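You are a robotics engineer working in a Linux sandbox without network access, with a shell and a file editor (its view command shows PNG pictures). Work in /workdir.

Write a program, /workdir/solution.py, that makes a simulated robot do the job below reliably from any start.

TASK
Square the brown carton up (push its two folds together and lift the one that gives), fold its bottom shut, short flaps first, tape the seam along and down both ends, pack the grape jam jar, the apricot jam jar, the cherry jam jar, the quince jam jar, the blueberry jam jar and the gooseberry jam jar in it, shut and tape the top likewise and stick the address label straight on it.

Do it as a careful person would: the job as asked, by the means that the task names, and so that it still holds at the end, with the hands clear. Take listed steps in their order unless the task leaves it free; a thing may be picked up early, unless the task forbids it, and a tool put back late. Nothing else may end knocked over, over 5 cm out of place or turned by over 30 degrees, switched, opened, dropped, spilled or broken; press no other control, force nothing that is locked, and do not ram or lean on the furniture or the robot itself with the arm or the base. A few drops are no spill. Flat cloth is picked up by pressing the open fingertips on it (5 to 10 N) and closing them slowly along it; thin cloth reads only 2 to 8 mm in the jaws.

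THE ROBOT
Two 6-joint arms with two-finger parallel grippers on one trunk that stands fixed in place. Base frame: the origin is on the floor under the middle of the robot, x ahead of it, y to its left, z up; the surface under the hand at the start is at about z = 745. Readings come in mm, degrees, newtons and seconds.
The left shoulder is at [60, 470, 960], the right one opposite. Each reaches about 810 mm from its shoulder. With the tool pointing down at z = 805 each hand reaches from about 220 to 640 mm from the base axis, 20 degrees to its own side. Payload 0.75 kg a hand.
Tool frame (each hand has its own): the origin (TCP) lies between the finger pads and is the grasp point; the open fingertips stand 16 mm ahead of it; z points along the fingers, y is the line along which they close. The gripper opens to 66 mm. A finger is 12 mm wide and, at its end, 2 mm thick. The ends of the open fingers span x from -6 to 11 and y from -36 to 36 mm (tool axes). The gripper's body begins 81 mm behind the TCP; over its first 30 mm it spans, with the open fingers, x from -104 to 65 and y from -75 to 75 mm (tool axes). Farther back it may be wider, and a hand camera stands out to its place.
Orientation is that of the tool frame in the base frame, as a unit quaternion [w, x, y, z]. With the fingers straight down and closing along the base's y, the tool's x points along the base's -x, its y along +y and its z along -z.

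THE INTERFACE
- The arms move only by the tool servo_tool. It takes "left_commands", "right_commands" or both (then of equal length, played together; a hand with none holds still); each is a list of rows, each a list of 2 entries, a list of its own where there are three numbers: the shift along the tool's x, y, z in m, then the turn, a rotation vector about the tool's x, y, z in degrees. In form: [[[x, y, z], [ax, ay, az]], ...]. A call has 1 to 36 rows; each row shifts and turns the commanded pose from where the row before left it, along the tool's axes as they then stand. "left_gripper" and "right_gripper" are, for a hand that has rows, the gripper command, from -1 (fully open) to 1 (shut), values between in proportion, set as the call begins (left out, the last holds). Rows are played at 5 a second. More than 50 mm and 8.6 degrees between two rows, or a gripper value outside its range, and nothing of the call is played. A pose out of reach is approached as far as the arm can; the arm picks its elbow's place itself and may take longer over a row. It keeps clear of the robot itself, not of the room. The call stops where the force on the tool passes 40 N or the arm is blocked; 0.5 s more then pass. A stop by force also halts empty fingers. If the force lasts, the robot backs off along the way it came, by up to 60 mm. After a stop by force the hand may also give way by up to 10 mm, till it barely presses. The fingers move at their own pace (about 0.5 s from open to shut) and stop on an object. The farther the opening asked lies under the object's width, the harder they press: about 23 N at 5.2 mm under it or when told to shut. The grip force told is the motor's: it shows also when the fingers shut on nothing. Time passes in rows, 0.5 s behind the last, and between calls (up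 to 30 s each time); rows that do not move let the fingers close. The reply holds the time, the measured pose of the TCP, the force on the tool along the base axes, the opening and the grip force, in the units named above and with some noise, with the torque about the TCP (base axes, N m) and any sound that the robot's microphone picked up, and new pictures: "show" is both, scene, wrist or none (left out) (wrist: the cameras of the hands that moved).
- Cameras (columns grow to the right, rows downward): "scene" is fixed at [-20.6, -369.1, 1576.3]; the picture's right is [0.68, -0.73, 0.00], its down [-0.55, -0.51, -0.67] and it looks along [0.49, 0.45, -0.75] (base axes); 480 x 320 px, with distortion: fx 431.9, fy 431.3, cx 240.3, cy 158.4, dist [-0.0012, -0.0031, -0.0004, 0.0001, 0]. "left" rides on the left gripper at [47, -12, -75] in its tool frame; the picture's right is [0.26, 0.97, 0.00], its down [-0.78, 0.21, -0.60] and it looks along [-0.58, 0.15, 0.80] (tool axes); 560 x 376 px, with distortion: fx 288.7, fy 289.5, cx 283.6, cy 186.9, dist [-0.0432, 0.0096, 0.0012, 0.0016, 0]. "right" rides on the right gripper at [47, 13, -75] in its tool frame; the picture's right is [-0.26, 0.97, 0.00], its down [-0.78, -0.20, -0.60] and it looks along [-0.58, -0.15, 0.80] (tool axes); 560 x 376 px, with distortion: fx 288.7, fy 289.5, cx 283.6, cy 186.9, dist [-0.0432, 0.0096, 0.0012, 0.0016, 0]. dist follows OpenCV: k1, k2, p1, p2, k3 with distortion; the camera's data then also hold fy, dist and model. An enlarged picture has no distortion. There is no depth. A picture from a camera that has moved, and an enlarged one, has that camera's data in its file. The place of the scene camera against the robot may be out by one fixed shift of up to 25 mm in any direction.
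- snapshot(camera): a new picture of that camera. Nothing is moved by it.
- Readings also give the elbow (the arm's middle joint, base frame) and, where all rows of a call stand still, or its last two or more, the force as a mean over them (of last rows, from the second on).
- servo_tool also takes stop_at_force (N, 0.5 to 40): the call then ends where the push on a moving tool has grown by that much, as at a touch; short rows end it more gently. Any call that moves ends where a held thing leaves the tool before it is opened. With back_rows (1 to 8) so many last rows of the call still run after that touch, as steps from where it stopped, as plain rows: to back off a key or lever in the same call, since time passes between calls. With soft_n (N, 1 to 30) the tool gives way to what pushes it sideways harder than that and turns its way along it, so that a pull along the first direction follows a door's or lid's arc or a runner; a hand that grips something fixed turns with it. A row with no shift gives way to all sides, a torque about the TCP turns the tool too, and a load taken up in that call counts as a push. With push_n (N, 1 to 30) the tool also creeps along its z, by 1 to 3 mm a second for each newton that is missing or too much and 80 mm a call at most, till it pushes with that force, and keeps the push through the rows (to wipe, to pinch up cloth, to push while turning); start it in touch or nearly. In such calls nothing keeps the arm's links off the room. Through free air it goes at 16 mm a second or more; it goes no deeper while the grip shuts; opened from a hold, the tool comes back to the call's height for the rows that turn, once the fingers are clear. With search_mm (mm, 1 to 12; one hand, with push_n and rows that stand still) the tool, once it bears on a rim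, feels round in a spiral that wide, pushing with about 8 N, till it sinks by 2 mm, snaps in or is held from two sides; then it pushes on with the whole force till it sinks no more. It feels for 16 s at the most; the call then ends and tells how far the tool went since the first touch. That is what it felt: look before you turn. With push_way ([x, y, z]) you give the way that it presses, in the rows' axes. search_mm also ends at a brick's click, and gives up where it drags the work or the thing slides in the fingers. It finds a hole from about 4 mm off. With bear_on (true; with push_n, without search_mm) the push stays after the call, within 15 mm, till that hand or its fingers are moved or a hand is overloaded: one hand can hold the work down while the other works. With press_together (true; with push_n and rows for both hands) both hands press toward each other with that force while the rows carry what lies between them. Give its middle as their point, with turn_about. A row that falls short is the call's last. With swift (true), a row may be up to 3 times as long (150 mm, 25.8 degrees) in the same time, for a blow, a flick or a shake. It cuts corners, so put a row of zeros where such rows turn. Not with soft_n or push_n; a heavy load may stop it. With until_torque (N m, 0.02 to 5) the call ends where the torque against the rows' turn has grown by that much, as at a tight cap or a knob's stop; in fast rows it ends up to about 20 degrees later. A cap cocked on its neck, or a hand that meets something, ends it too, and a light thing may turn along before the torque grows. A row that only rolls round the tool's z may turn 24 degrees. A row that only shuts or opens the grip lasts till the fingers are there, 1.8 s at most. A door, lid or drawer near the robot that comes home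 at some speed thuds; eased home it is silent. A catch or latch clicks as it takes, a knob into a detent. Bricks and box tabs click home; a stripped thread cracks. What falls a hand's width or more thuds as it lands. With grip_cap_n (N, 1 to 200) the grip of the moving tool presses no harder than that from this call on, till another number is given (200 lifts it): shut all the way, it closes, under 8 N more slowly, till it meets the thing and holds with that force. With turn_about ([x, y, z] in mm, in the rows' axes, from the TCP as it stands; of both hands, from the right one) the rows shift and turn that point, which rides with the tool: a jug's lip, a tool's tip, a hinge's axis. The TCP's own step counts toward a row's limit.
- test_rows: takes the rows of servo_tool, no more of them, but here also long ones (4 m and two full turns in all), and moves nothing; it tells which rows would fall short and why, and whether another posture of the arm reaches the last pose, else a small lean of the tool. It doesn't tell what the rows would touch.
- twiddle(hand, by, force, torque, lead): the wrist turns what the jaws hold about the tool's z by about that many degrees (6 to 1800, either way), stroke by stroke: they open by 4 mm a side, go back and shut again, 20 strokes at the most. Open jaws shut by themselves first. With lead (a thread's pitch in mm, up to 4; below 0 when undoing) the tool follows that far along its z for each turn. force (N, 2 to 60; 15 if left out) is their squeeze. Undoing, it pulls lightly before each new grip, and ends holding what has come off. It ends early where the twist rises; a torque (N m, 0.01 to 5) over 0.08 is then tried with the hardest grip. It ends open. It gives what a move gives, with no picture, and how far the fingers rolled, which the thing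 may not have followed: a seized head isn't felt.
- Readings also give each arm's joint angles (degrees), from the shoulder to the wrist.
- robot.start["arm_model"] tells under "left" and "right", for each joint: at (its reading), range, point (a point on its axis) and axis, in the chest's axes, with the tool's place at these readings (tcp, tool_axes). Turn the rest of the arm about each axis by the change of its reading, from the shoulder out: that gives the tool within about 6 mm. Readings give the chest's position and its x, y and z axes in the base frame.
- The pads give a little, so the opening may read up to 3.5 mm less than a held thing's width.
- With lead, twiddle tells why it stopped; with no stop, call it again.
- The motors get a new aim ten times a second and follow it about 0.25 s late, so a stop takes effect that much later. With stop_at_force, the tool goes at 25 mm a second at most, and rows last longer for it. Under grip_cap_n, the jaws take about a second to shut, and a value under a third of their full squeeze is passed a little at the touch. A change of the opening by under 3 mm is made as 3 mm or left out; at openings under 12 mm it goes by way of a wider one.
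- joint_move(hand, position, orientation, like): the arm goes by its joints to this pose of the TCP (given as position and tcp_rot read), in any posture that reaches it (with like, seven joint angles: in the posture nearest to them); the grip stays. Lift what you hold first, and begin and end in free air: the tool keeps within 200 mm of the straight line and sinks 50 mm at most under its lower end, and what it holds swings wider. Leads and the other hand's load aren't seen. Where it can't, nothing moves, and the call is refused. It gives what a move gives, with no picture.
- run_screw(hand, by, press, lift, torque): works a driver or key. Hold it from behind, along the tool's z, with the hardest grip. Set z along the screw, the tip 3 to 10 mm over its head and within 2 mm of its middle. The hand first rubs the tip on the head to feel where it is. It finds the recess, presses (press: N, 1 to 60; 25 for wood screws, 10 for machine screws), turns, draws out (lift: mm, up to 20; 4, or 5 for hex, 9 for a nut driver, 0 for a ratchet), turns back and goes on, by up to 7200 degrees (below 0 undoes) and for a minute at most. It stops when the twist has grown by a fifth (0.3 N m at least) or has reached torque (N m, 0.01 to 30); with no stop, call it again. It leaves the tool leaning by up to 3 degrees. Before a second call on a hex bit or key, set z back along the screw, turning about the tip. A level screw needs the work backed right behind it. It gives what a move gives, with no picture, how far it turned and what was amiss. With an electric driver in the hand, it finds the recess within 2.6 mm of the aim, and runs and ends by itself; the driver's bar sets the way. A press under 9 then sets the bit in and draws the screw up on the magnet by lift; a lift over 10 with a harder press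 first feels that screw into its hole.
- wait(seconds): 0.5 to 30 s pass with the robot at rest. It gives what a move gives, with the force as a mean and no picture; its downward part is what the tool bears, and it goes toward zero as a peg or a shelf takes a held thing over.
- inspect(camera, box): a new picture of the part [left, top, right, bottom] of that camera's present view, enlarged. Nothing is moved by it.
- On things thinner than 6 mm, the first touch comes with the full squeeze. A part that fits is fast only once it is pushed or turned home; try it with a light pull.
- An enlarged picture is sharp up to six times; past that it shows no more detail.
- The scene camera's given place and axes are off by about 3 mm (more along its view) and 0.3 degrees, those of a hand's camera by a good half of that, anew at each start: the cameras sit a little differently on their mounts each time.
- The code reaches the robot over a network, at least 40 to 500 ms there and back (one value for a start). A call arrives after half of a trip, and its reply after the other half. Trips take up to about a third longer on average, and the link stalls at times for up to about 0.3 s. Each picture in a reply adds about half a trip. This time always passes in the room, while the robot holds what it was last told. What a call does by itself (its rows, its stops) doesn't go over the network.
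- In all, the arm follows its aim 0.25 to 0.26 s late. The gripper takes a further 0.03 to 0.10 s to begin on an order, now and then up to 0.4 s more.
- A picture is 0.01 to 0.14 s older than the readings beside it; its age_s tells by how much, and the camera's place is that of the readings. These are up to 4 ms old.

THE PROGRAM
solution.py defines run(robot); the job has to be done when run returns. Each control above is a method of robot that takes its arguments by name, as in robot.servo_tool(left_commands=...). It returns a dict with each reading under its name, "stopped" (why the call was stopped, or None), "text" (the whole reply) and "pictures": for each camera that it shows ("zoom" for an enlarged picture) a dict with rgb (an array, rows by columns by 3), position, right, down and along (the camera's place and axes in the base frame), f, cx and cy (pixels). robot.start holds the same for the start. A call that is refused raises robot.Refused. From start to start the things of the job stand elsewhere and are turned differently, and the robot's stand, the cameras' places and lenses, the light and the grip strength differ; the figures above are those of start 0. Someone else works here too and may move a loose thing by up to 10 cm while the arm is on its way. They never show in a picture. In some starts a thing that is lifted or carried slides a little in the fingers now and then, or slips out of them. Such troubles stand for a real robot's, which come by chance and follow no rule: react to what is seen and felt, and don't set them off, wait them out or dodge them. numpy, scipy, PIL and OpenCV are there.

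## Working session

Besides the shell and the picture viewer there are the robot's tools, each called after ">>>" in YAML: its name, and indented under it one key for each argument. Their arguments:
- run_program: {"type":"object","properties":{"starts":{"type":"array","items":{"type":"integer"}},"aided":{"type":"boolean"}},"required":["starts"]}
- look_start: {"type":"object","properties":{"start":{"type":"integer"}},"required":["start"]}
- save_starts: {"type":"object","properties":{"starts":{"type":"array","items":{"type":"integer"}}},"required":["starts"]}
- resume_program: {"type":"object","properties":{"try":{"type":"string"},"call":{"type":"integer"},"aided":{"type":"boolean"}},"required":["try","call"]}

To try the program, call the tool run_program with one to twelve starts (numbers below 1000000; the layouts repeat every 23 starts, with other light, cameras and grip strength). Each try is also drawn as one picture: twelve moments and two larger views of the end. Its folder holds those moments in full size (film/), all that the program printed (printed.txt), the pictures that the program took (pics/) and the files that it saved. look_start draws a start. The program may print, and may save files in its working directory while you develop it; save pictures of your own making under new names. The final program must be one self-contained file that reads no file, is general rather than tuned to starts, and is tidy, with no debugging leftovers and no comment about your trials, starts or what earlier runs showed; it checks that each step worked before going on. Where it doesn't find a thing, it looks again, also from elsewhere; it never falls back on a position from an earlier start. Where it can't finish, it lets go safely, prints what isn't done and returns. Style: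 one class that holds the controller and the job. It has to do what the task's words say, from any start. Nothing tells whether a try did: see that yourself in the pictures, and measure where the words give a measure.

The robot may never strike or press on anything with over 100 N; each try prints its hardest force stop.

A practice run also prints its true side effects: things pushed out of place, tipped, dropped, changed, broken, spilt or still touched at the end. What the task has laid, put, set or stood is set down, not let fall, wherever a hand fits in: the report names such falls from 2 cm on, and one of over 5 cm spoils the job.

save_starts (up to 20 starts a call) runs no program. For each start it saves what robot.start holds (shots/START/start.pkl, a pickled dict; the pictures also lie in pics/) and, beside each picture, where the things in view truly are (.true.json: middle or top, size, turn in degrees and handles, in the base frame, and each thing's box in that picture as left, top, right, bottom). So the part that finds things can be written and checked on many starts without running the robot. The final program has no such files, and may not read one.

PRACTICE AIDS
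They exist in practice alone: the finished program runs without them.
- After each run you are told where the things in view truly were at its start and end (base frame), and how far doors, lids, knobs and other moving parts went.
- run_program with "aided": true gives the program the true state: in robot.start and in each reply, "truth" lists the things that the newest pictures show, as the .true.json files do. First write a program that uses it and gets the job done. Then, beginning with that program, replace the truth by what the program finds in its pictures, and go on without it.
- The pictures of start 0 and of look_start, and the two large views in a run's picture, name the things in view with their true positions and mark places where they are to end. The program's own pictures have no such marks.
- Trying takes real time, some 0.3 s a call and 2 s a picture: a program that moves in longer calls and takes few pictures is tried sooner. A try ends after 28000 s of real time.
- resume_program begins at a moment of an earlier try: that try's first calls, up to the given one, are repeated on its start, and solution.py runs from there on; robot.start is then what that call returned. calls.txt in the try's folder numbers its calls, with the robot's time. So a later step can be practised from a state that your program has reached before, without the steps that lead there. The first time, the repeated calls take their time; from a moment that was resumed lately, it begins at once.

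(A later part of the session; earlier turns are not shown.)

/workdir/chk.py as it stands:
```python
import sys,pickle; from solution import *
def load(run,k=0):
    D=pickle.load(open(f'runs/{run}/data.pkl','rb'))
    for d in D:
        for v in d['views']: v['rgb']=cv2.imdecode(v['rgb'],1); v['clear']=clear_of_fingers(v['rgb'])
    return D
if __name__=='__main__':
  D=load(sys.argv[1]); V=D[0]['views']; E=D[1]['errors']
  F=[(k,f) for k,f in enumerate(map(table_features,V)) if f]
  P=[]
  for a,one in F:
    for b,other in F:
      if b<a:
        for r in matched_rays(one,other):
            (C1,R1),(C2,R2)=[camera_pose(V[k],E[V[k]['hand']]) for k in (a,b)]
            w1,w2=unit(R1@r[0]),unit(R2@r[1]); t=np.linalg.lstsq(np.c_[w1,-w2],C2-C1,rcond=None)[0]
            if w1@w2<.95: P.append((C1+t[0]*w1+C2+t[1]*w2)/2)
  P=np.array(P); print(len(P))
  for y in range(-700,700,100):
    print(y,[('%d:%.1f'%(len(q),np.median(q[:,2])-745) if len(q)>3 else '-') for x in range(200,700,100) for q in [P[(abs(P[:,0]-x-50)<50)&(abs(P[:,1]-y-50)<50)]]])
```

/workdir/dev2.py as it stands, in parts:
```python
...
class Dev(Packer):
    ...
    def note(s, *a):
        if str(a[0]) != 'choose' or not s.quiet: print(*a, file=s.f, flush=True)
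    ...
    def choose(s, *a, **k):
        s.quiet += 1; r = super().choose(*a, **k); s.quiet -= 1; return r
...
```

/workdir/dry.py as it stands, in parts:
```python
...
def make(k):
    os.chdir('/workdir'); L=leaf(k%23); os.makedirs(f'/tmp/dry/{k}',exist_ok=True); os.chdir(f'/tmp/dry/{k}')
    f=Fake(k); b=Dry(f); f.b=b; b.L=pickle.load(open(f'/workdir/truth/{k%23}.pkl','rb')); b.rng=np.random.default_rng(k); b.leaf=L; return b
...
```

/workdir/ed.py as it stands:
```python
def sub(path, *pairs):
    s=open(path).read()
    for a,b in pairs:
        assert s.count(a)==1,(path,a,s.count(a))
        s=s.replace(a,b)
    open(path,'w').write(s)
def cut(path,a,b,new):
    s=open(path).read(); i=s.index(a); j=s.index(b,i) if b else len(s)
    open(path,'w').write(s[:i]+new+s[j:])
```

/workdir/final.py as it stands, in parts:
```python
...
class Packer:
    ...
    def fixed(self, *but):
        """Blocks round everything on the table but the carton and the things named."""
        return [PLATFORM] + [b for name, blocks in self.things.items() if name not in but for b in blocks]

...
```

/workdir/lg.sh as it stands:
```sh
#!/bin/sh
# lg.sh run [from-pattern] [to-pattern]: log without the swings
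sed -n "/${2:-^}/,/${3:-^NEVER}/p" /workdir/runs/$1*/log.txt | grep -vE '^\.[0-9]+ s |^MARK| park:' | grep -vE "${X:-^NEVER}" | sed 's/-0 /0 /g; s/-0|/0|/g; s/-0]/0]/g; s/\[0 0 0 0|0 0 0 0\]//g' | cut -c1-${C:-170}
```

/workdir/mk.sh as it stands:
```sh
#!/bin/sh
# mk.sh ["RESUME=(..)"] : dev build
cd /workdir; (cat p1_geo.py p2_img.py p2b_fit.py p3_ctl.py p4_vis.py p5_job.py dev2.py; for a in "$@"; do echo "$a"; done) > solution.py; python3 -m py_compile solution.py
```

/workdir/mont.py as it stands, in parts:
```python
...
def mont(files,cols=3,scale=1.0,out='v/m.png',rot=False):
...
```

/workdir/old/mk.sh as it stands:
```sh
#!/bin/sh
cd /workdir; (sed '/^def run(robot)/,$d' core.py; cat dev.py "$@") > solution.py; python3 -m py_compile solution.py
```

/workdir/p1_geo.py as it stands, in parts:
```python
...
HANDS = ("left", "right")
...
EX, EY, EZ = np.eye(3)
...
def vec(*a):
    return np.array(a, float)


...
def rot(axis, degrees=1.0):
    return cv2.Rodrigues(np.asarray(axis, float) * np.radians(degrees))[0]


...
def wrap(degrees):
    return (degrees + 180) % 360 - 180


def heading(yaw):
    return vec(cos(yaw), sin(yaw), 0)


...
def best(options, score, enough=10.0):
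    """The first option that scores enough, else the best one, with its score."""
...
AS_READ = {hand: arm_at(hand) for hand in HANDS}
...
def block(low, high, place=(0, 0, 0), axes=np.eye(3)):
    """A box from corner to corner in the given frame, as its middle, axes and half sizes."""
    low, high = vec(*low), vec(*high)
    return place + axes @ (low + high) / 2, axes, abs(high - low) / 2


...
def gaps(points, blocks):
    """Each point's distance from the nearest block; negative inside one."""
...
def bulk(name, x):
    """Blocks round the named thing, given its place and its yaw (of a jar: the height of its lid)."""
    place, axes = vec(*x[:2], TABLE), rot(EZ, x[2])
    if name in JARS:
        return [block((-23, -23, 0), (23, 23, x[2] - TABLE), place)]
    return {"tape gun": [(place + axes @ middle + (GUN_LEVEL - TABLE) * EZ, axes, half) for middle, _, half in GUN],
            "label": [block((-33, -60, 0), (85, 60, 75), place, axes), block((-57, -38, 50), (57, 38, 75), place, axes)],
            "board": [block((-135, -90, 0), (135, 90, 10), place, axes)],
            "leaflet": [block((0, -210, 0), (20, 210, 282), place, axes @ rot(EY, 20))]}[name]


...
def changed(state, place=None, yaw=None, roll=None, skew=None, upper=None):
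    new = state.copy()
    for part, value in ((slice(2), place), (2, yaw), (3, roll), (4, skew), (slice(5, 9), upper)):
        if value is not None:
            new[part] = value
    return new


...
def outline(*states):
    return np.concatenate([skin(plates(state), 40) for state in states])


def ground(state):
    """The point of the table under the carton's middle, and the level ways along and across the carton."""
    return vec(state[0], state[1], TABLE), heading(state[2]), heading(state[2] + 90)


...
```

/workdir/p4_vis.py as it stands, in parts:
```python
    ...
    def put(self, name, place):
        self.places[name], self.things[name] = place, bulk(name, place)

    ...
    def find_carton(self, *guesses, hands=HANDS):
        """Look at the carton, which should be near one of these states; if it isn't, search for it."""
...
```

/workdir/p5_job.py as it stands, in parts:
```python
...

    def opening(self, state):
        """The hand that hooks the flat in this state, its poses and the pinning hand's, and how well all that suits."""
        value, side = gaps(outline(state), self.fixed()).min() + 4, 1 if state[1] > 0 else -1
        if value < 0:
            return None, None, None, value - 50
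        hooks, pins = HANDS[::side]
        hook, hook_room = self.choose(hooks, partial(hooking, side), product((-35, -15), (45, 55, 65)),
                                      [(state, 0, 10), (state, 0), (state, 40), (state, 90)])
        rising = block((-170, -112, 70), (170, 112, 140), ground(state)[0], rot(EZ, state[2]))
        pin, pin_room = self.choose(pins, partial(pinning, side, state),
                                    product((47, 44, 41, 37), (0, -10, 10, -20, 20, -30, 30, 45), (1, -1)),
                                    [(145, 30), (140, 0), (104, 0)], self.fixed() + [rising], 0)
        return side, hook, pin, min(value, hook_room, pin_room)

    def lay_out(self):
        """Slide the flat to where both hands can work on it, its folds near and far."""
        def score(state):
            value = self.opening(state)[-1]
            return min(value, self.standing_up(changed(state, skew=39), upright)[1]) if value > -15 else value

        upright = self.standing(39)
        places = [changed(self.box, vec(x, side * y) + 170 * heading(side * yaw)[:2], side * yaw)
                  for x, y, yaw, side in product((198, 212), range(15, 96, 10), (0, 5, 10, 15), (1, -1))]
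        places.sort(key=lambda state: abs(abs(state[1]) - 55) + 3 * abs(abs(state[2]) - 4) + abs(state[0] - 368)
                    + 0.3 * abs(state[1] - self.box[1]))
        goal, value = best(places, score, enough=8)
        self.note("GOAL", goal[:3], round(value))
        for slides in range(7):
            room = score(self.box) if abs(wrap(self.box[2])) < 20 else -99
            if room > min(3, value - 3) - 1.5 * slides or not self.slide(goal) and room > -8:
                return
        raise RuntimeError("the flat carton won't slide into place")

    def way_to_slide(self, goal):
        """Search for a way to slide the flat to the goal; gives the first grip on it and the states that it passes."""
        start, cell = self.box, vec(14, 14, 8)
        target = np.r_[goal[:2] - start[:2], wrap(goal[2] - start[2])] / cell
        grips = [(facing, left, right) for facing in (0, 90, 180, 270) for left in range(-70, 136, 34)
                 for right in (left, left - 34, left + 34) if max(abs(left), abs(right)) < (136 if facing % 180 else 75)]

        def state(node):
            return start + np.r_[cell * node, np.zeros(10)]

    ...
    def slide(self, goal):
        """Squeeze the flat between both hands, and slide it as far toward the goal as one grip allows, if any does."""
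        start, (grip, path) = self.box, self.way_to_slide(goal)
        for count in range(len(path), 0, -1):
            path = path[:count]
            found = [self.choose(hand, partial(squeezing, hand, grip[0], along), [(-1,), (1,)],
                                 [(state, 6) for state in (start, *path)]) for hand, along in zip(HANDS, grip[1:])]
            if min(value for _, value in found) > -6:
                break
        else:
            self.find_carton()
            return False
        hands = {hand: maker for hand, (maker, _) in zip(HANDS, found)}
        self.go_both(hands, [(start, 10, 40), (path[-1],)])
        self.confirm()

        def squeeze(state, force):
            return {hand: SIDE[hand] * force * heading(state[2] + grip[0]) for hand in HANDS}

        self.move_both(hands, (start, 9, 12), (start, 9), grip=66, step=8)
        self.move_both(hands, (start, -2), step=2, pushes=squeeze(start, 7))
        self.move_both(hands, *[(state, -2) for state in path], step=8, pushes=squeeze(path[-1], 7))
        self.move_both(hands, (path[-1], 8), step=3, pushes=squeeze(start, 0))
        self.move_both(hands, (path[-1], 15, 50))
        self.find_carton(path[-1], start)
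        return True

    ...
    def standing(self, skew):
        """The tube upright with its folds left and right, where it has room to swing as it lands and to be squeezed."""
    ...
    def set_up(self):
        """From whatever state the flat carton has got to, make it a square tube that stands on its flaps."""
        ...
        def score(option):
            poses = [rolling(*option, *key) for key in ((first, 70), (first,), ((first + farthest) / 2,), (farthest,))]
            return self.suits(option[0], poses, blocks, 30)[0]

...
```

```bash
cd /workdir; X='^\.see|^calib' C=200 ./lg.sh 121_ | head -60
```

```text
  BOX 344 42 y85.5 r0 k36.8 [0 0 -3 0|3 2 0 0] 0.81/442 err -1 0 0 0 0 0 0 0 1
== 1 squaring the carton up
.conf 345 44 y85.8 r0 k36.6 [-1 1 -3 -2|3 2 0 -1] 0.78/210
.163 p square_up:1593 |l [315 200 888] e[-0.4 0.8 0.1] F[0 -1 -3] w60 |r [372 -113 889] e[-0.4 1.1 0.6] F[-3 0 0] w60
.164 p square_up:1594 |l [316 197 888] e[-0.1 0.7 0 ] F[1 1 -1] w26 |r [373 -110 890] e[1.4 0.8 2.1] F[3 1 -1] w26
.165 p square_up:1595 |l [309 220 889] e[-2 -0.5 0.6] F[-2 -1 0] w26 |r [376 -135 887] e[-2.1 0.1 -1.2] F[-2 1 -3] w26
.166 p square_up:1596 |l [309 220 889] e[-1.1 -0.8 1 ] F[2 0 -1] w11 |r [376 -135 887] e[-1.6 0.1 -1.1] F[0 0 -2] w11
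.167 p square_up:1597 |l [313 212 890] e[1.4 0.6 1.7] F[2 1 1] w11 |r [378 -127 889] e[1.4 -0.6 0.4] F[3 0 -2] w11
.168 p square_up:1598 |l [321 157 889] e[1.4 2.5 0.2] F[1 1 -1] w11 |r [371 -72 889] e[2.9 -2.8 1.1] F[2 -2 0] w10
.state 345 39 y58.1 r0 k108.8 [0 0 -2 -1|3 2 0 0] z119 p0
.171 p square_up:1601 |l [309 218 888] e[-3.3 -0.1 -0.1] F[-2 -1 -2] w10 |r [374 -135 887] e[-2.2 -0.9 -1.8] F[-4 0 -2] w10
  BOX 340 40 y69.0 r0 k76.6 [-1 -2 -2 -1|4 1 1 0] 0.86/425 err -2 0 1 0 0 -1 -2 1 -0
.conf 340 40 y69.2 r0 k76.3 [-1 -2 -3 -1|3 0 1 0] 0.89/174
.186 p square_up:1593 |l [315 189 888] e[0.4 1.1 0 ] F[1 0 -4] w60 |r [364 -108 889] e[-0.2 -1.5 0.9] F[-3 -2 -1] w60
.187 p square_up:1594 |l [315 185 888] e[-0.7 0.6 -0.1] F[-2 2 -2] w26 |r [364 -105 890] e[0.3 -1.2 1.7] F[-5 -3 0] w26
.188 p square_up:1595 |l [313 186 889] e[-1.6 -0.4 0.2] F[-2 1 -2] w26 |r [364 -106 889] e[-0.1 -0.4 1 ] F[-1 0 0] w26
.189 p square_up:1596 |l [313 186 889] e[-1.8 -0.4 0.2] F[-3 1 -1] w26 |r [364 -106 889] e[-0.1 -0.2 1 ] F[1 -1 -1] w26
.190 p square_up:1597 |l [317 179 889] e[0.5 0.9 0.3] F[-2 1 -1] w26 |r [364 -99 890] e[1.1 -1.8 1.9] F[-4 -3 1] w26
.191 p square_up:1598 |l [328 120 885] e[7.1 11 -3.8] F[0 8 -2] w26 |r [364 -37 889] e[6.9 -8.4 0.8] F[-6 -9 1] w25
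.state 350 40 y47.0 r0 k135.0 [0 0 -2 -1|4 1 1 -1] z120 p-0
.194 p square_up:1601 |l [311 209 887] e[-0.9 1.3 -1.9] F[2 -1 -3] w26 |r [367 -126 889] e[-0.6 0.5 0.3] F[1 1 -1] w25
  BOX 347 38 y57.2 r0 k98.8 [1 -2 -3 1|3 0 0 1] 0.87/399 err -1 -1 1 0 0 1 -2 -1 3
TURN left [335.   10.  144.5] [35, 2, 40, 15, 0, -1] 44
.conf 348 39 y57.1 r0 k99.9 [0 0 -4 -4|3 0 0 0] 0.86/303
.207 p carry:1548 |l [305 102 943] e[0.7 0.5 0.3] F[0 0 1] w66
.208 p pinch:1539 |l [305 102 943] e[0.6 0.6 0.4] F[-2 2 0] w2
.209 p carry:1551 |l [269 -29 958] e[-1.2 -0.7 -0.9] F[1 -3 -1] w2
.210 p carry:1553 |l [263 -39 946] e[1 1.3 1.1] F[-3 10 -4] w2
.211 p carry:1554 |l [263 -39 946] e[0.9 1.1 1.3] F[-2 8 -4] w2
.state 344 -1 y144.2 r-4 k89.1 [0 0 -4 -1|1 1 0 -1] z128 p0
.213 p carry:1556 |l [263 -39 948] e[1.1 1.5 2.6] F[-3 9 -3] w30
.214 p carry:1557 |l [239 -36 1021] e[0.4 1 -0.2] F[0 1 -2] w30
  BOX 345 3 y143.2 r0 k88.4 [0 -2 -6 0|2 0 1 2] 0.86/379 err 1 -1 0 0 1 0 -2 -3 1
TURN left [335.   10.  144.5] [35, 0, 0, 0, 0, -1] 22
.conf 345 3 y143.2 r0 k88.7 [-1 -1 -3 0|2 0 2 1] 0.82/278
.224 p carry:1548 |l [393 58 944] e[1.4 1 2.3] F[1 0 0] w66
.225 p pinch:1539 |l [393 58 943] e[1.1 0.8 1.2] F[-2 3 0] w2
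.226 p carry:1551 |l [380 66 958] e[0.6 1.9 -1 ] F[2 -2 0] w2
.227 p carry:1553 |l [386 74 943] e[-2.3 -1.1 -2.1] F[-4 3 -3] w2
.228 p carry:1554 |l [385 74 943] e[-2.4 -1 -1.9] F[-3 1 -3] w2
.state 333 13 y144.2 r5 k87.5 [-2 0 -3 -1|1 0 0 -1] z126 p0
.230 p carry:1556 |l [386 74 943] e[-2.4 -1.3 -1.5] F[0 0 -2] w30
.231 p carry:1557 |l [393 84 1027] e[-1 -0.5 2.7] F[3 -3 2] w30
  BOX 332 11 y144.3 r0 k88.4 [-2 -2 -6 0|1 0 2 2] 0.88/355 err 1 -1 0 0 1 -1 -2 -3 1
== 2 shutting and taping its bottom
EXC persist:2257/wrapped:2444 KeyError('until')
```

```bash
cd /workdir && ./mk.sh && cat > t41.py <<'E'
from dry import *
b=make(5); n,S=pickle.load(open('/workdir/runs/120_start51/st.pkl','rb'))[1]; b.__dict__.update(S)
print(b.box[:5]); print({k:v.round() for k,v in b.places.items()})
upright=b.standing(39); print('upright',upright[:3])
for side in (1,-1):
  for y in range(5,106,10):
    row=[]
    for x in (198,212):
      for yaw in (-5,0,5,10,15):
        st=changed(b.box, vec(x, side*y)+170*heading(side*yaw)[:2], side*yaw)
        g=gaps(outline(st),b.fixed()).min(); v=b.opening(st)[-1]
        row.append('%4.0f/%-4.0f'%(g,v))
    print(side*y,*row)
E
python3 t41.py
```

```text
[363.8 -91.3  -3.4  90.    4.1]
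{'blueberry': array([413., 294., 812.]), 'grape': array([246., 238., 812.]), 'cherry': array([330., 267., 812.]), 'gooseberry': array([442., 209., 812.]), 'quince': array([359., 181., 812.]), 'apricot': array([275., 153., 812.]), 'tape gun': array([ 252., -510.,   -0.]), 'label': array([ 411., -290.,  -32.]), 'board': array([344., 225.,  18.]), 'leaflet': array([589., -14., -12.])}
upright [365.  -55.   56.1]
5   -4/-19    -4/-3     -4/0      -7/-53   -13/-59    -4/-16    -4/-11    -4/0      -4/-50   -13/-59 
15   -4/-17    -4/-0     -7/-53   -15/-61   -15/-61    -4/-999   -4/-7     -6/-52    -8/-54   -17/-63 
25   -4/-12   -10/-56    -7/-53   -15/-61   -13/-59    -6/-52   -10/-56   -12/-58   -12/-58   -17/-63 
35  -12/-58   -12/-58   -10/-56   -17/-63    -9/-55    -7/-53   -12/-58   -12/-58   -12/-58   -13/-59 
45  -12/-58   -12/-58   -14/-60   -14/-60   -15/-61    -7/-53   -12/-58   -10/-56   -17/-63   -14/-60 
55  -12/-58    -6/-52   -14/-60   -14/-60   -15/-61    -7/-53   -15/-61   -10/-56   -15/-61   -17/-63 
65  -12/-58   -12/-58   -17/-63   -17/-63   -12/-58   -12/-58   -17/-63   -12/-58   -12/-58   -17/-63 
75  -14/-60   -12/-58   -16/-62   -16/-62   -12/-58   -17/-63   -14/-60   -12/-58   -12/-58    -9/-55 
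85  -14/-60   -11/-57   -11/-57   -17/-63   -17/-63   -16/-62   -13/-59   -10/-56   -12/-58   -15/-61 
95   -8/-54    -9/-55   -15/-61   -14/-60   -17/-63    -8/-54   -17/-63   -12/-58   -12/-58   -15/-61 
105  -12/-58   -12/-58   -16/-62   -17/-63   -16/-62   -17/-63   -16/-62   -12/-58   -12/-58   -13/-59 
-5   -4/0      -4/-22    -4/-17    -3/-18     5/-17    -4/-0     -4/-17    -4/-15     2/-17    -4/-15 
-15   -4/-19     3/-21    -1/-18     7/-14    12/-15    -2/-999   -4/-18     3/-17     8/-16    -1/-16 
-25    4/-15     6/-21     9/-17    16/-14    16/-15     1/-26     6/-18    13/-17    11/-14     8/-11 
-35   14/-14    14/-16    18/-16    22/-15     6/-9     10/-19    13/-16    17/-13    18/-15    14/-12 
-45   21/-14    23/-16    23/-16    22/-16    -2/-5      8/-15    11/-17    15/-12    23/-12     5/-12 
-55   19/-17    21/-16    23/-16    13/-12   -10/-56     6/-15     9/-16    13/-12    14/-13    -3/-13 
-65   17/-17    20/-16    21/-13     5/-11   -16/-62     4/-15     7/-17    11/-12     7/-13   -12/-58 
-75   15/-18    18/-15    12/-13    -3/-12   -17/-63     2/-17     5/-14    10/-13    -1/-13   -17/-63 
-85   13/-16    16/-15     6/-12   -12/-58   -17/-63     1/-16     3/-12     3/-12    -6/-52   -17/-63 
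-95   11/-11     9/-11    -3/-13   -17/-63   -17/-63    -1/-10     1/-12    -5/-51   -13/-59   -17/-63 
-105    9/-10     1/-11    -6/-52   -17/-63   -17/-63    -3/-10    -0/-12   -14/-60   -17/-63   -17/-63 
```

View /workdir/runs/120_start51/film.png

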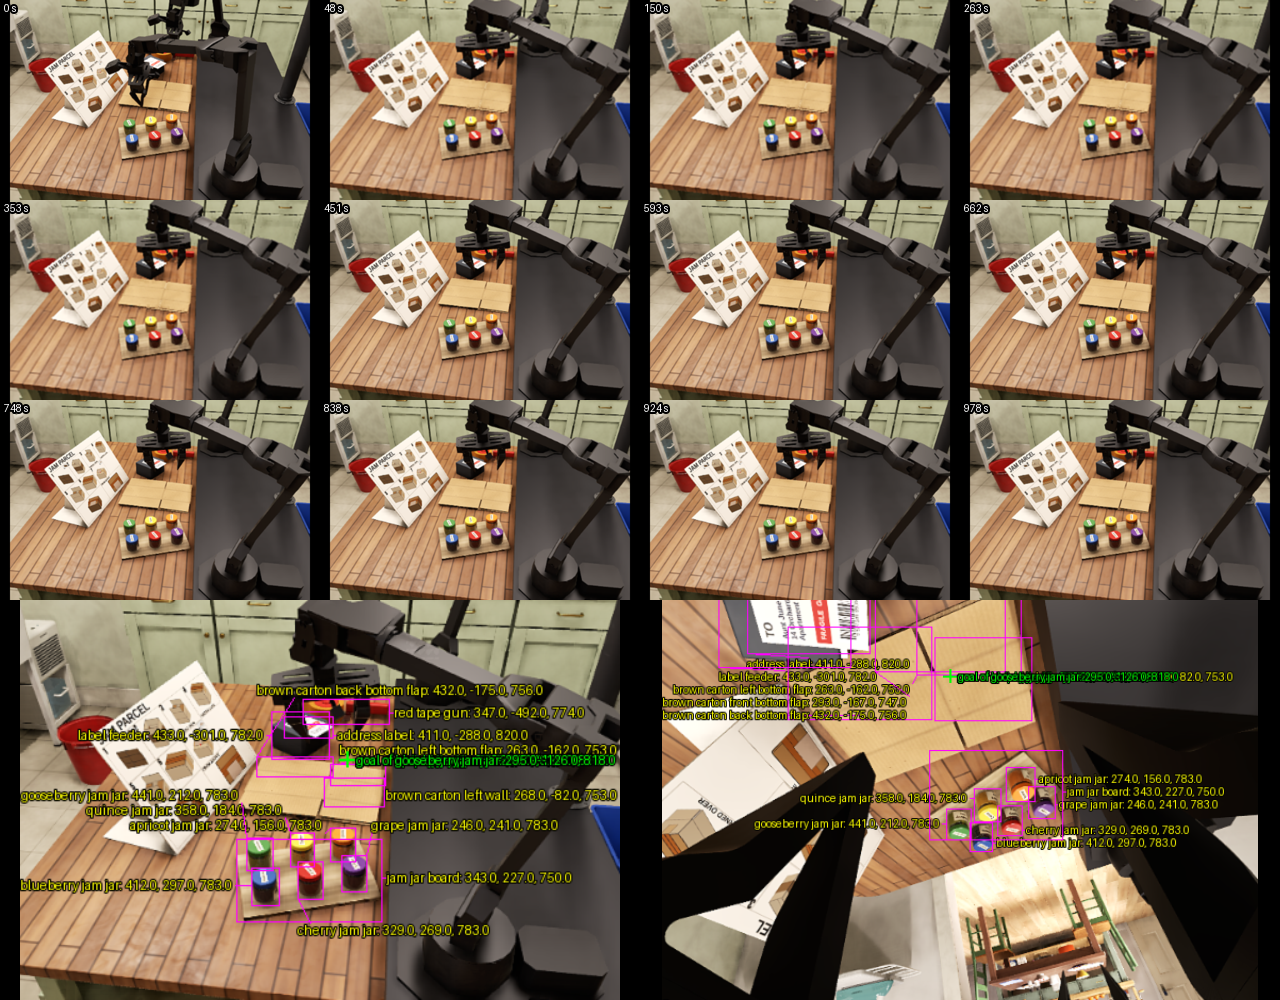

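```bash
cd /workdir && python3 - <<'E'
from ed import *
sub('p1_geo.py',('block((-135, -90, 0), (135, 90, 10), place, axes)','block((-135, -90, -30), (135, 90, 10), place, axes)'))
E
./mk.sh; cat > t41.py <<'E'
from dry import *
b=make(5); n,S=pickle.load(open('/workdir/runs/120_start51/st.pkl','rb'))[1]; b.__dict__.update(S); b.put('board',b.places['board'])
def op(self,state,side):
        hooks, pins = HANDS[::side]
        hook, hook_room = self.choose(hooks, partial(hooking, side), product((-35, -15), (45, 55, 65)),
                                      [(state, 0, 10), (state, 0), (state, 40), (state, 90)])
        rising = block((-170, -112, 70), (170, 112, 140), ground(state)[0], rot(EZ, state[2]))
        pin, pin_room = self.choose(pins, partial(pinning, side, state),
                                    product((47, 44, 41, 37), (0, -10, 10, -20, 20, -30, 30, 45), (1, -1)),
                                    [(145, 30), (140, 0), (104, 0)], self.fixed() + [rising], 0)
        return hook_room,pin_room
for side in (1,-1):
  print('side',side)
  for y in range(-65,-4,10):
    row=[]
    for yaw in (-15,-10,-5,0,5,10,15):
        st=changed(b.box, vec(198, y)+170*heading(yaw)[:2], yaw)
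        g=gaps(outline(st),b.fixed()).min()
        row.append('%3.0f/%4.0f/%-4.0f'%(g,*op(b,st,side)) if g>-4 else ' '*13)
    print(y,*row)
E
python3 t41.py
```

```text
side 1
-65                 5/-999/-3    21/-999/-3    20/-999/-3    17/ -14/-2    18/   3/-5    21/   9/-7  
-55                13/-999/-3    23/-999/-3    21/-999/-3    19/  -9/-4    20/   6/-5    16/  12/-7  
-45  -2/-999/-7    22/-999/-3    23/-999/-3    23/-999/-3    21/  -5/-4    14/   9/-5     6/   9/-7  
-35   6/-999/-7    22/-999/-4    18/-999/-3    14/ -22/-3    14/  -2/-3     5/   5/-5    -2/  10/-6  
-25  16/-999/-7    16/-999/-2     9/-999/-2     6/ -16/-3     4/   1/-3                              
-15  12/-999/-6     7/-999/-2    -1/-999/1      3/ -11/-0                                            
-5   5/-999/-3    -3/-999/-2                                                                        
side -1
-65                 5/ -11/-9    21/  -8/-13   20/  -5/-16   17/  -5/-17   18/ -14/-16   21/-999/-16 
-55                13/  -6/-12   23/  -6/-16   21/  -3/-16   19/  -4/-17   20/ -20/-16   16/-999/-19 
-45  -2/  -5/-5    22/  -4/-16   23/  -4/-16   23/  -1/-16   21/  -6/-14   14/ -27/-16    6/-999/-18 
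-35   6/  -3/-9    22/  -2/-15   18/  -2/-16   14/  -2/-16   14/ -10/-14    5/-999/-15   -2/-999/-21 
-25  16/  -1/-15   16/  -0/-14    9/  -0/-17    6/  -1/-21    4/ -14/-15                             
-15  12/   3/-15    7/   2/-14   -1/   2/-18    3/  -2/-21                                           
-5   5/   7/-17   -3/   4/-18                                                                       
```

```bash
cd /workdir && python3 - <<'E'
from ed import *
cut('p5_job.py','    def opening(self, state):','    def lay_out(self):','''    def opening(self, state):
        """The side from which a hand hooks the flat in this state, its poses and the pinning hand's, and how well they suit."""
        def planned(side):
            hooks, pins = HANDS[::side]
            hook, hook_room = self.choose(hooks, partial(hooking, side), product((-35, -15), (45, 55, 65)),
                                          [(state, 0, 10), (state, 0), (state, 40), (state, 90)])
            if min(hook_room, room) < -10:
                return side, None, None, min(hook_room, room) - 20
            pin, pin_room = self.choose(pins, partial(pinning, side, state),
                                        product((47, 44, 41, 37), (0, -10, 10, -20, 20, -30, 30, 45), (1, -1)),
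                                        [(145, 30), (140, 0), (104, 0)], self.fixed() + [rising], 0)
            return side, hook, pin, min(room, hook_room, pin_room)

        room = 2 * gaps(outline(state), self.fixed()).min()
        rising = block((-170, -112, 70), (170, 112, 140), ground(state)[0], rot(EZ, state[2]))
        return max(map(planned, (1, -1)), key=lambda found: found[-1])

''')
cut('p5_job.py','        places = [changed(self.box, vec(x, side * y)','        goal, value = best(places','''        places = [changed(self.box, vec(x, y) + 170 * heading(yaw)[:2], yaw)
                  for x, y, yaw in product((198, 212), range(-95, 96, 10), range(-15, 16, 5))]
        places.sort(key=lambda state: abs(abs(state[1]) - 55) + 3 * abs(state[2] - 4 * np.sign(state[1]))
                    + abs(state[0] - 368) + 0.3 * abs(state[1] - self.box[1]))
''')
E
./mk.sh UNTIL=2; cat > t41.py <<'E'
from dry import *
b=make(5); n,S=pickle.load(open('/workdir/runs/120_start51/st.pkl','rb'))[1]; b.__dict__.update(S); b.put('board',b.places['board'])
for h in HANDS: b.errors[h]*=0; b.arm[h]=AS_READ[h]
t=time.time()
try: b.set_up()
except Exception as e: print(repr(e))
print(time.time()-t)
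E
python3 t41.py; grep -v '^\.' /tmp/dry/5/log.txt | cut -c1-250
```

```text
44.62121653556824
GOAL [367.4 -20.2   5. ] -3
WAY 351 13 [([364.0, -49.0, 5.0], (90, 66, 66)), ([364.0, -21.0, 5.0], (90, -70, -104))]
  BOX 361 -52 y4.4 r90 k4.1 [0 0 0 0|0 0 0 0]
WAY 68 2 [([361.0, -24.0, 4.0], (90, -36, -36))]
  BOX 369 -18 y5.1 r90 k4.1 [0 0 0 0|0 0 0 0]
table -7.0
landed -1.0
  BOX 349 -26 y8.9 r90 k39.0 [0 0 0 0|0 0 0 0]
STAND [365.  -55.   56.1] 6
  BOX 375 -53 y52.4 r0 k39.0 [0 0 0 0|0 0 0 0]
  BOX 373 -50 y42.4 r0 k65.0 [0 0 0 0|0 0 0 0]
  BOX 369 -50 y32.3 r0 k90.0 [0 0 0 0|0 0 0 0]
TURN left [345. -15. -38.] [35, 2, 0, 0, 0, 1] 13
  BOX 341 -18 y-40.1 r0 k90.0 [0 0 0 0|0 0 0 0]
TURN right [345. -15. -38.] [35, 0, 0, 0, 0, 1] 54
  BOX 348 -15 y-39.8 r0 k90.0 [0 0 0 0|0 0 0 0]
```

```bash
cd /workdir && python3 - <<'E'
from ed import *
cut('p5_job.py','        goal, value = best(places, score, enough=8)','    def way_to_slide','''        goal, value = best(places, score, enough=8)
        for slides in range(7):
            self.note("GOAL", goal[:3], round(value))
            room = score(self.box) if abs(wrap(self.box[2])) < 20 else -99
            if room > min(3, value - 3) - 1.5 * slides:
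                return
            if not self.slide(goal):
                if room > -8:
                    return
                places = [state for state in places if abs(state - goal).max() > 12]
                goal, value = best(places, score, enough=8)
        raise RuntimeError("the flat carton won't slide into place")

''')
sub('p5_job.py',('''        else:
            self.find_carton()
            return False
''','''        else:
            return False
'''))
E
for d in runs/1[01]*_* runs/120_*; do n=$(grep -c "^PACK" $d/log.txt 2>/dev/null); [ "$n" -gt 0 ] 2>/dev/null && echo "$(basename $d) packs $n slips: $(grep 'TROUBLE.*held thing' $d/log.txt | grep -oE '(pack|carry|take_gun|run_tape|put_gun|clasp|stick_label)' | tr '\n' ' ')"; done; grep -h "TROUBLE.*held thing" runs/*/log.txt | grep -oE '(pack|carry|take_gun|run_tape|put_gun|clasp|stick_label|square_up)' | sort | uniq -c; X='^calib' C=200 ./lg.sh 120_start57 'blueberry jam' | head -40
```

```text
119_start19 packs 9 slips: pack pack 
119_start4 packs 7 slips: 
119_start7 packs 8 slips: pack 
120_start52 packs 6 slips: 
120_start56 packs 6 slips: 
120_start57 packs 5 slips: pack 
120_start58 packs 6 slips: 
120_start60 packs 6 slips: 
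120_start62 packs 6 slips: 
      5 pack
      1 put_gun
      9 square_up
== 8 packing the blueberry jam jar
.578 p look:1259 |l [225 438 1025] e[1.5 -0.6 1.9] F[3 -3 3] w66
.see find blueberry 346 412 812 0.56/24 err 1 -2 1
PACK (0, 10, 0) 28
.see pack blueberry 343 412 812 0.66/24 err -2 -2 1
.582 p pack:2124 |l [343 412 835] e[0.2 0.1 0.5] F[1 -1 0] w66
.583 p pack:2126 |l [343 412 814] e[-0.2 0.3 0 ] F[-1 1 -1] w66
.584 p pack:2127 |l [343 412 814] e[-0.2 0.3 0 ] F[1 1 -1] w47
.585 p pack:2131 |l [341 412 833] e[-1.9 0.3 -1 ] F[0 0 -3] w47
.586 p pack:2132 |l [342 411 972] e[47.2 402.5 -6 ] F[2 0 0] w0 STOP stopped in row 5 (left hand): the held thing left the tool; the commanded pose is now the measured one
TROUBLE pack:2132/move:1005/play:1001/check:970 stopped in row 5 (left hand): the held thing left the tool; the commanded pose is now the measured one call 586
MOVED blueberry [345.0, 414.0, 783.0] [228.0, 447.0, 773.0] 28.0 131.0 call 587
  state 337 15 y-37.0 r0 k88.4 [1 -25 -8 -20|90 89 90 90] z50 p-0
.588 p let_go:2243 |l [343 411 973] e[0.8 0 1.5] F[2 0 -3] w25
.589 p draw_off:2233 |l [348 418 1053] e[0.3 -0.7 4.8] F[-1 0 -1] w25
.590 p let_go:2243 |r [289 -293 1133] e[0.1 0.6 0.7] F[-1 0 -5] w66
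.591 p draw_off:2233 |r [290 -309 1211] e[-1.5 -0.2 3.8] F[0 0 -2] w66
  BOX 338 14 y-37.1 r0 k88.1 [2 -24 -8 -23|90 89 90 89] 0.84/475 err 1 0 0 0 0 1 1 0 -3
  SEE find blueberry 343 412 812 0.03/24 err 115 -35 11
  SEE find blueberry 343 412 812 0.04/48 err 115 -35 11
  SEE find blueberry 343 412 812 0.04/48 err 115 -35 11
  SEE find blueberry 343 412 812 0.02/48 err 115 -35 11
  SEE find blueberry 343 412 812 0.04/48 err 115 -35 11
TROUBLE wrapped:2441/pack:2094/find:1317 the blueberry isn't to be seen call 607
  state 337 15 y-37.0 r0 k88.4 [1 -25 -8 -20|90 89 90 90] z50 p-0
.609 p let_go:2243 |l [245 338 1022] e[-1.8 2.2 -1.6] F[-3 4 -2] w66
.610 p draw_off:2233 |l [242 342 1100] e[-0.5 0.7 -0.3] F[-1 2 -3] w66
.611 p let_go:2243 |r [289 -297 1132] e[1.1 -0.6 0.3] F[2 1 2] w66
.612 p draw_off:2233 |r [291 -310 1206] e[-0.5 0.4 -0.6] F[-2 -1 -4] w66
  BOX 338 14 y-37.1 r0 k88.2 [2 -23 -8 -23|90 88 90 89] 0.84/475 err 1 0 0 0 0 1 2 -1 -4
  SEE find blueberry 343 412 812 0.03/24 err 115 -35 11
  SEE find blueberry 343 412 812 0.04/48 err 115 -35 11
  SEE find blueberry 343 412 812 0.04/48 err 115 -35 11
  SEE find blueberry 343 412 812 0.02/48 err 115 -35 11
  SEE find blueberry 343 412 812 0.04/48 err 115 -35 11
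TROUBLE wrapped:2441/pack:2094/find:1317 the blueberry isn't to be seen call 627
  state 337 15 y-37.0 r0 k88.4 [1 -25 -8 -20|90 88 90 90] z50 p-0
.629 p let_go:2243 |l [245 338 1022] e[-1.8 2.2 -1.7] F[-2 4 -3] w66
.630 p draw_off:2233 |l [243 342 1100] e[0.1 0.3 -0.6] F[0 0 -1] w66
.631 p let_go:2243 |r [289 -296 1132] e[1.3 -0.3 0.3] F[5 2 2] w66
```

```bash
cd /workdir && grep -h -A2 "TROUBLE.*pack.*held thing" runs/119_start{19,7}/log.txt | cut -c1-150; grep -h -B3 "TROUBLE.*pack.*held thing" runs/119_start{19,7}/log.txt | grep STOP | cut -c1-120;  grep -hE "^MOVED" runs/119_start{19,7}/log.txt; cat > t42.py <<'E'
from chk import *; from mont import mont
D=pickle.load(open('runs/120_start57/data.pkl','rb'))
S=[d for d in D if d['kind']=='sight' and d['name']=='blueberry'][2:6]
print(S[-1]['true'])
mont([cv2.imdecode(d['views'][0]['rgb'],1)[::-1,::-1,::-1].copy() for d in S],2,1.2)
E
python3 t42.py; cat mont.py; grep -i -B1 -A3 "side effects\|slip" runs/120_start57/printed.txt | head -20; ls runs/120_start57
```

```text
TROUBLE pack:2089/move:994/play:990/check:959 stopped in row 5 (left hand): the held thing left the tool; the commanded pose is now the measured one c
  state 338 9 y-35.8 r0 k87.4 [1 -26 -8 -20|90 89 90 90] z50 p-0
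.472 p let_go:2194 |l [517 334 930] e[1.8 -1 3.4] F[4 -1 -3] w25
--
TROUBLE pack:2088/move:994/play:990/check:959 stopped in row 6 (left hand): the held thing left the tool; the commanded pose is now the measured one c
MOVED quince [480.0, 410.0, 783.0] [473.0, 415.0, 783.0] 111.0 109.0 call 514
  state 341 7 y-36.1 r0 k87.2 [1 -26 -8 -20|90 89 90 90] z50 p-0
--
TROUBLE pack:2089/move:994/play:990/check:959 stopped in row 5 (left hand): the held thing left the tool; the commanded pose is now the measured one c
  state 342 15 y-35.7 r-0 k87.5 [1 -25 -8 -20|91 90 90 90] z50 p-0
.515 p let_go:2194 |l [446 361 928] e[1.4 -0.5 1.8] F[2 -1 -3] w25
.470 p pack:2089 |l [515 335 926] e[162.1 298.5 -55 ] F[0 0 2] w0 STOP stopped in row 5 (left hand): the held thing left
.513 p pack:2088 |l [480 411 835] e[-0.1 0.9 0.4] F[2 0 -1] w0 STOP stopped in row 6 (left hand): the held thing left th
.513 p pack:2089 |l [445 362 926] e[131 286.9 -55 ] F[-5 2 -1] w0 STOP stopped in row 5 (left hand): the held thing left
MOVED quince [480.0, 410.0, 783.0] [473.0, 415.0, 783.0] 111.0 109.0 call 514
MOVED quince [473.0, 415.0, 783.0] [551.0, 352.0, 783.0] 109.0 120.0 call 528
MOVED quince [514.0, 346.0, 783.0] [439.0, 365.0, 783.0] -105.0 -105.0 call 491
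{'name': 'blueberry jam jar', 'centre': [228.0, 447.0, 773.0], 'size': [50.0, 50.0, 57.0], 'yaw': 131.0, 'tilt': 180, 'foot_top_z': [745.0, 802.0]}
import cv2,numpy as np,sys,os,glob
def mont(files,cols=3,scale=1.0,out='v/m.png',rot=False):
    ims=[]
    for f in files:
        im=cv2.imread(f) if isinstance(f,str) else f
        if rot: im=np.ascontiguousarray(im[::-1,::-1])
        if scale!=1: im=cv2.resize(im,None,fx=scale,fy=scale,interpolation=cv2.INTER_CUBIC if scale>1 else cv2.INTER_AREA)
        if isinstance(f,str): cv2.putText(im,os.path.basename(f)[:-4],(3,16),0,0.55,(255,255,0),2)
        ims.append(im)
    H=max(i.shape[0] for i in ims);W=max(i.shape[1] for i in ims)
    rows=(len(ims)+cols-1)//cols
    M=np.zeros((rows*H,cols*W,3),np.uint8)
    for k,im in enumerate(ims): M[k//cols*H:k//cols*H+im.shape[0],k%cols*W:k%cols*W+im.shape[1]]=im
    cv2.imwrite(out,M)
if __name__=='__main__':
    mont(sys.argv[4:],int(sys.argv[2]),float(sys.argv[3]),sys.argv[1])
calls.txt
data.pkl
film
film.png
log.txt
pics
printed.txt
solution.py
st.pkl
```

View /workdir/v/m.png

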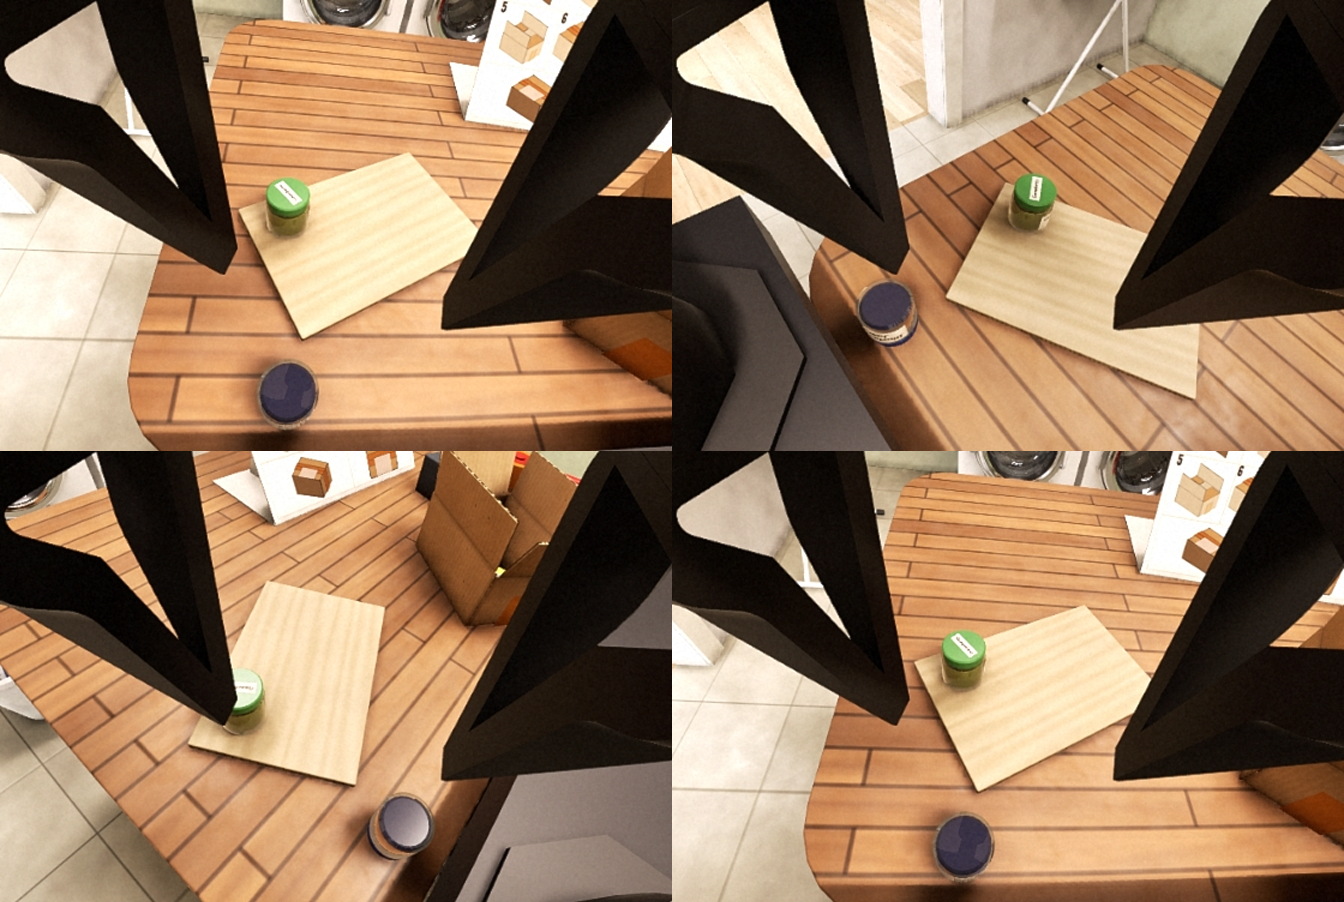

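```bash
cd /workdir && ./mk.sh UNTIL=2 && timeout 560 python3 dry.py 1 2 5 8 11 13 15 17 18 20 21 22 6 9
```

```text
1 GO W GO ST TU  6s
2 GO W GO ST TU TU  20s
5 GO-3 W GO-3 ST TU  41s
8 GO5 W GO5 ST TU  56s
11 GO ST TU TU TU  5s
13 GO W GO ST TU TU TU  7s
15 GO3 W GO3 ST TU  44s
17 GO W GO ST TU  5s
18 GO W GO ST TU  5s
20 GO W GO ST TU  6s
21 GO2 W GO2 W GO2 ST TU TU TU  33s
22 GO W GO ST TU TU TU  52s
6 GO W GO ST TU TU  14s
9 GO W GO W GO ST TU TU TU  7s
```

```bash
cd /workdir && ./mk.sh MAXTROUBLE=9 && cp p*.py dev2.py bak/
```

```text
(no output)
```

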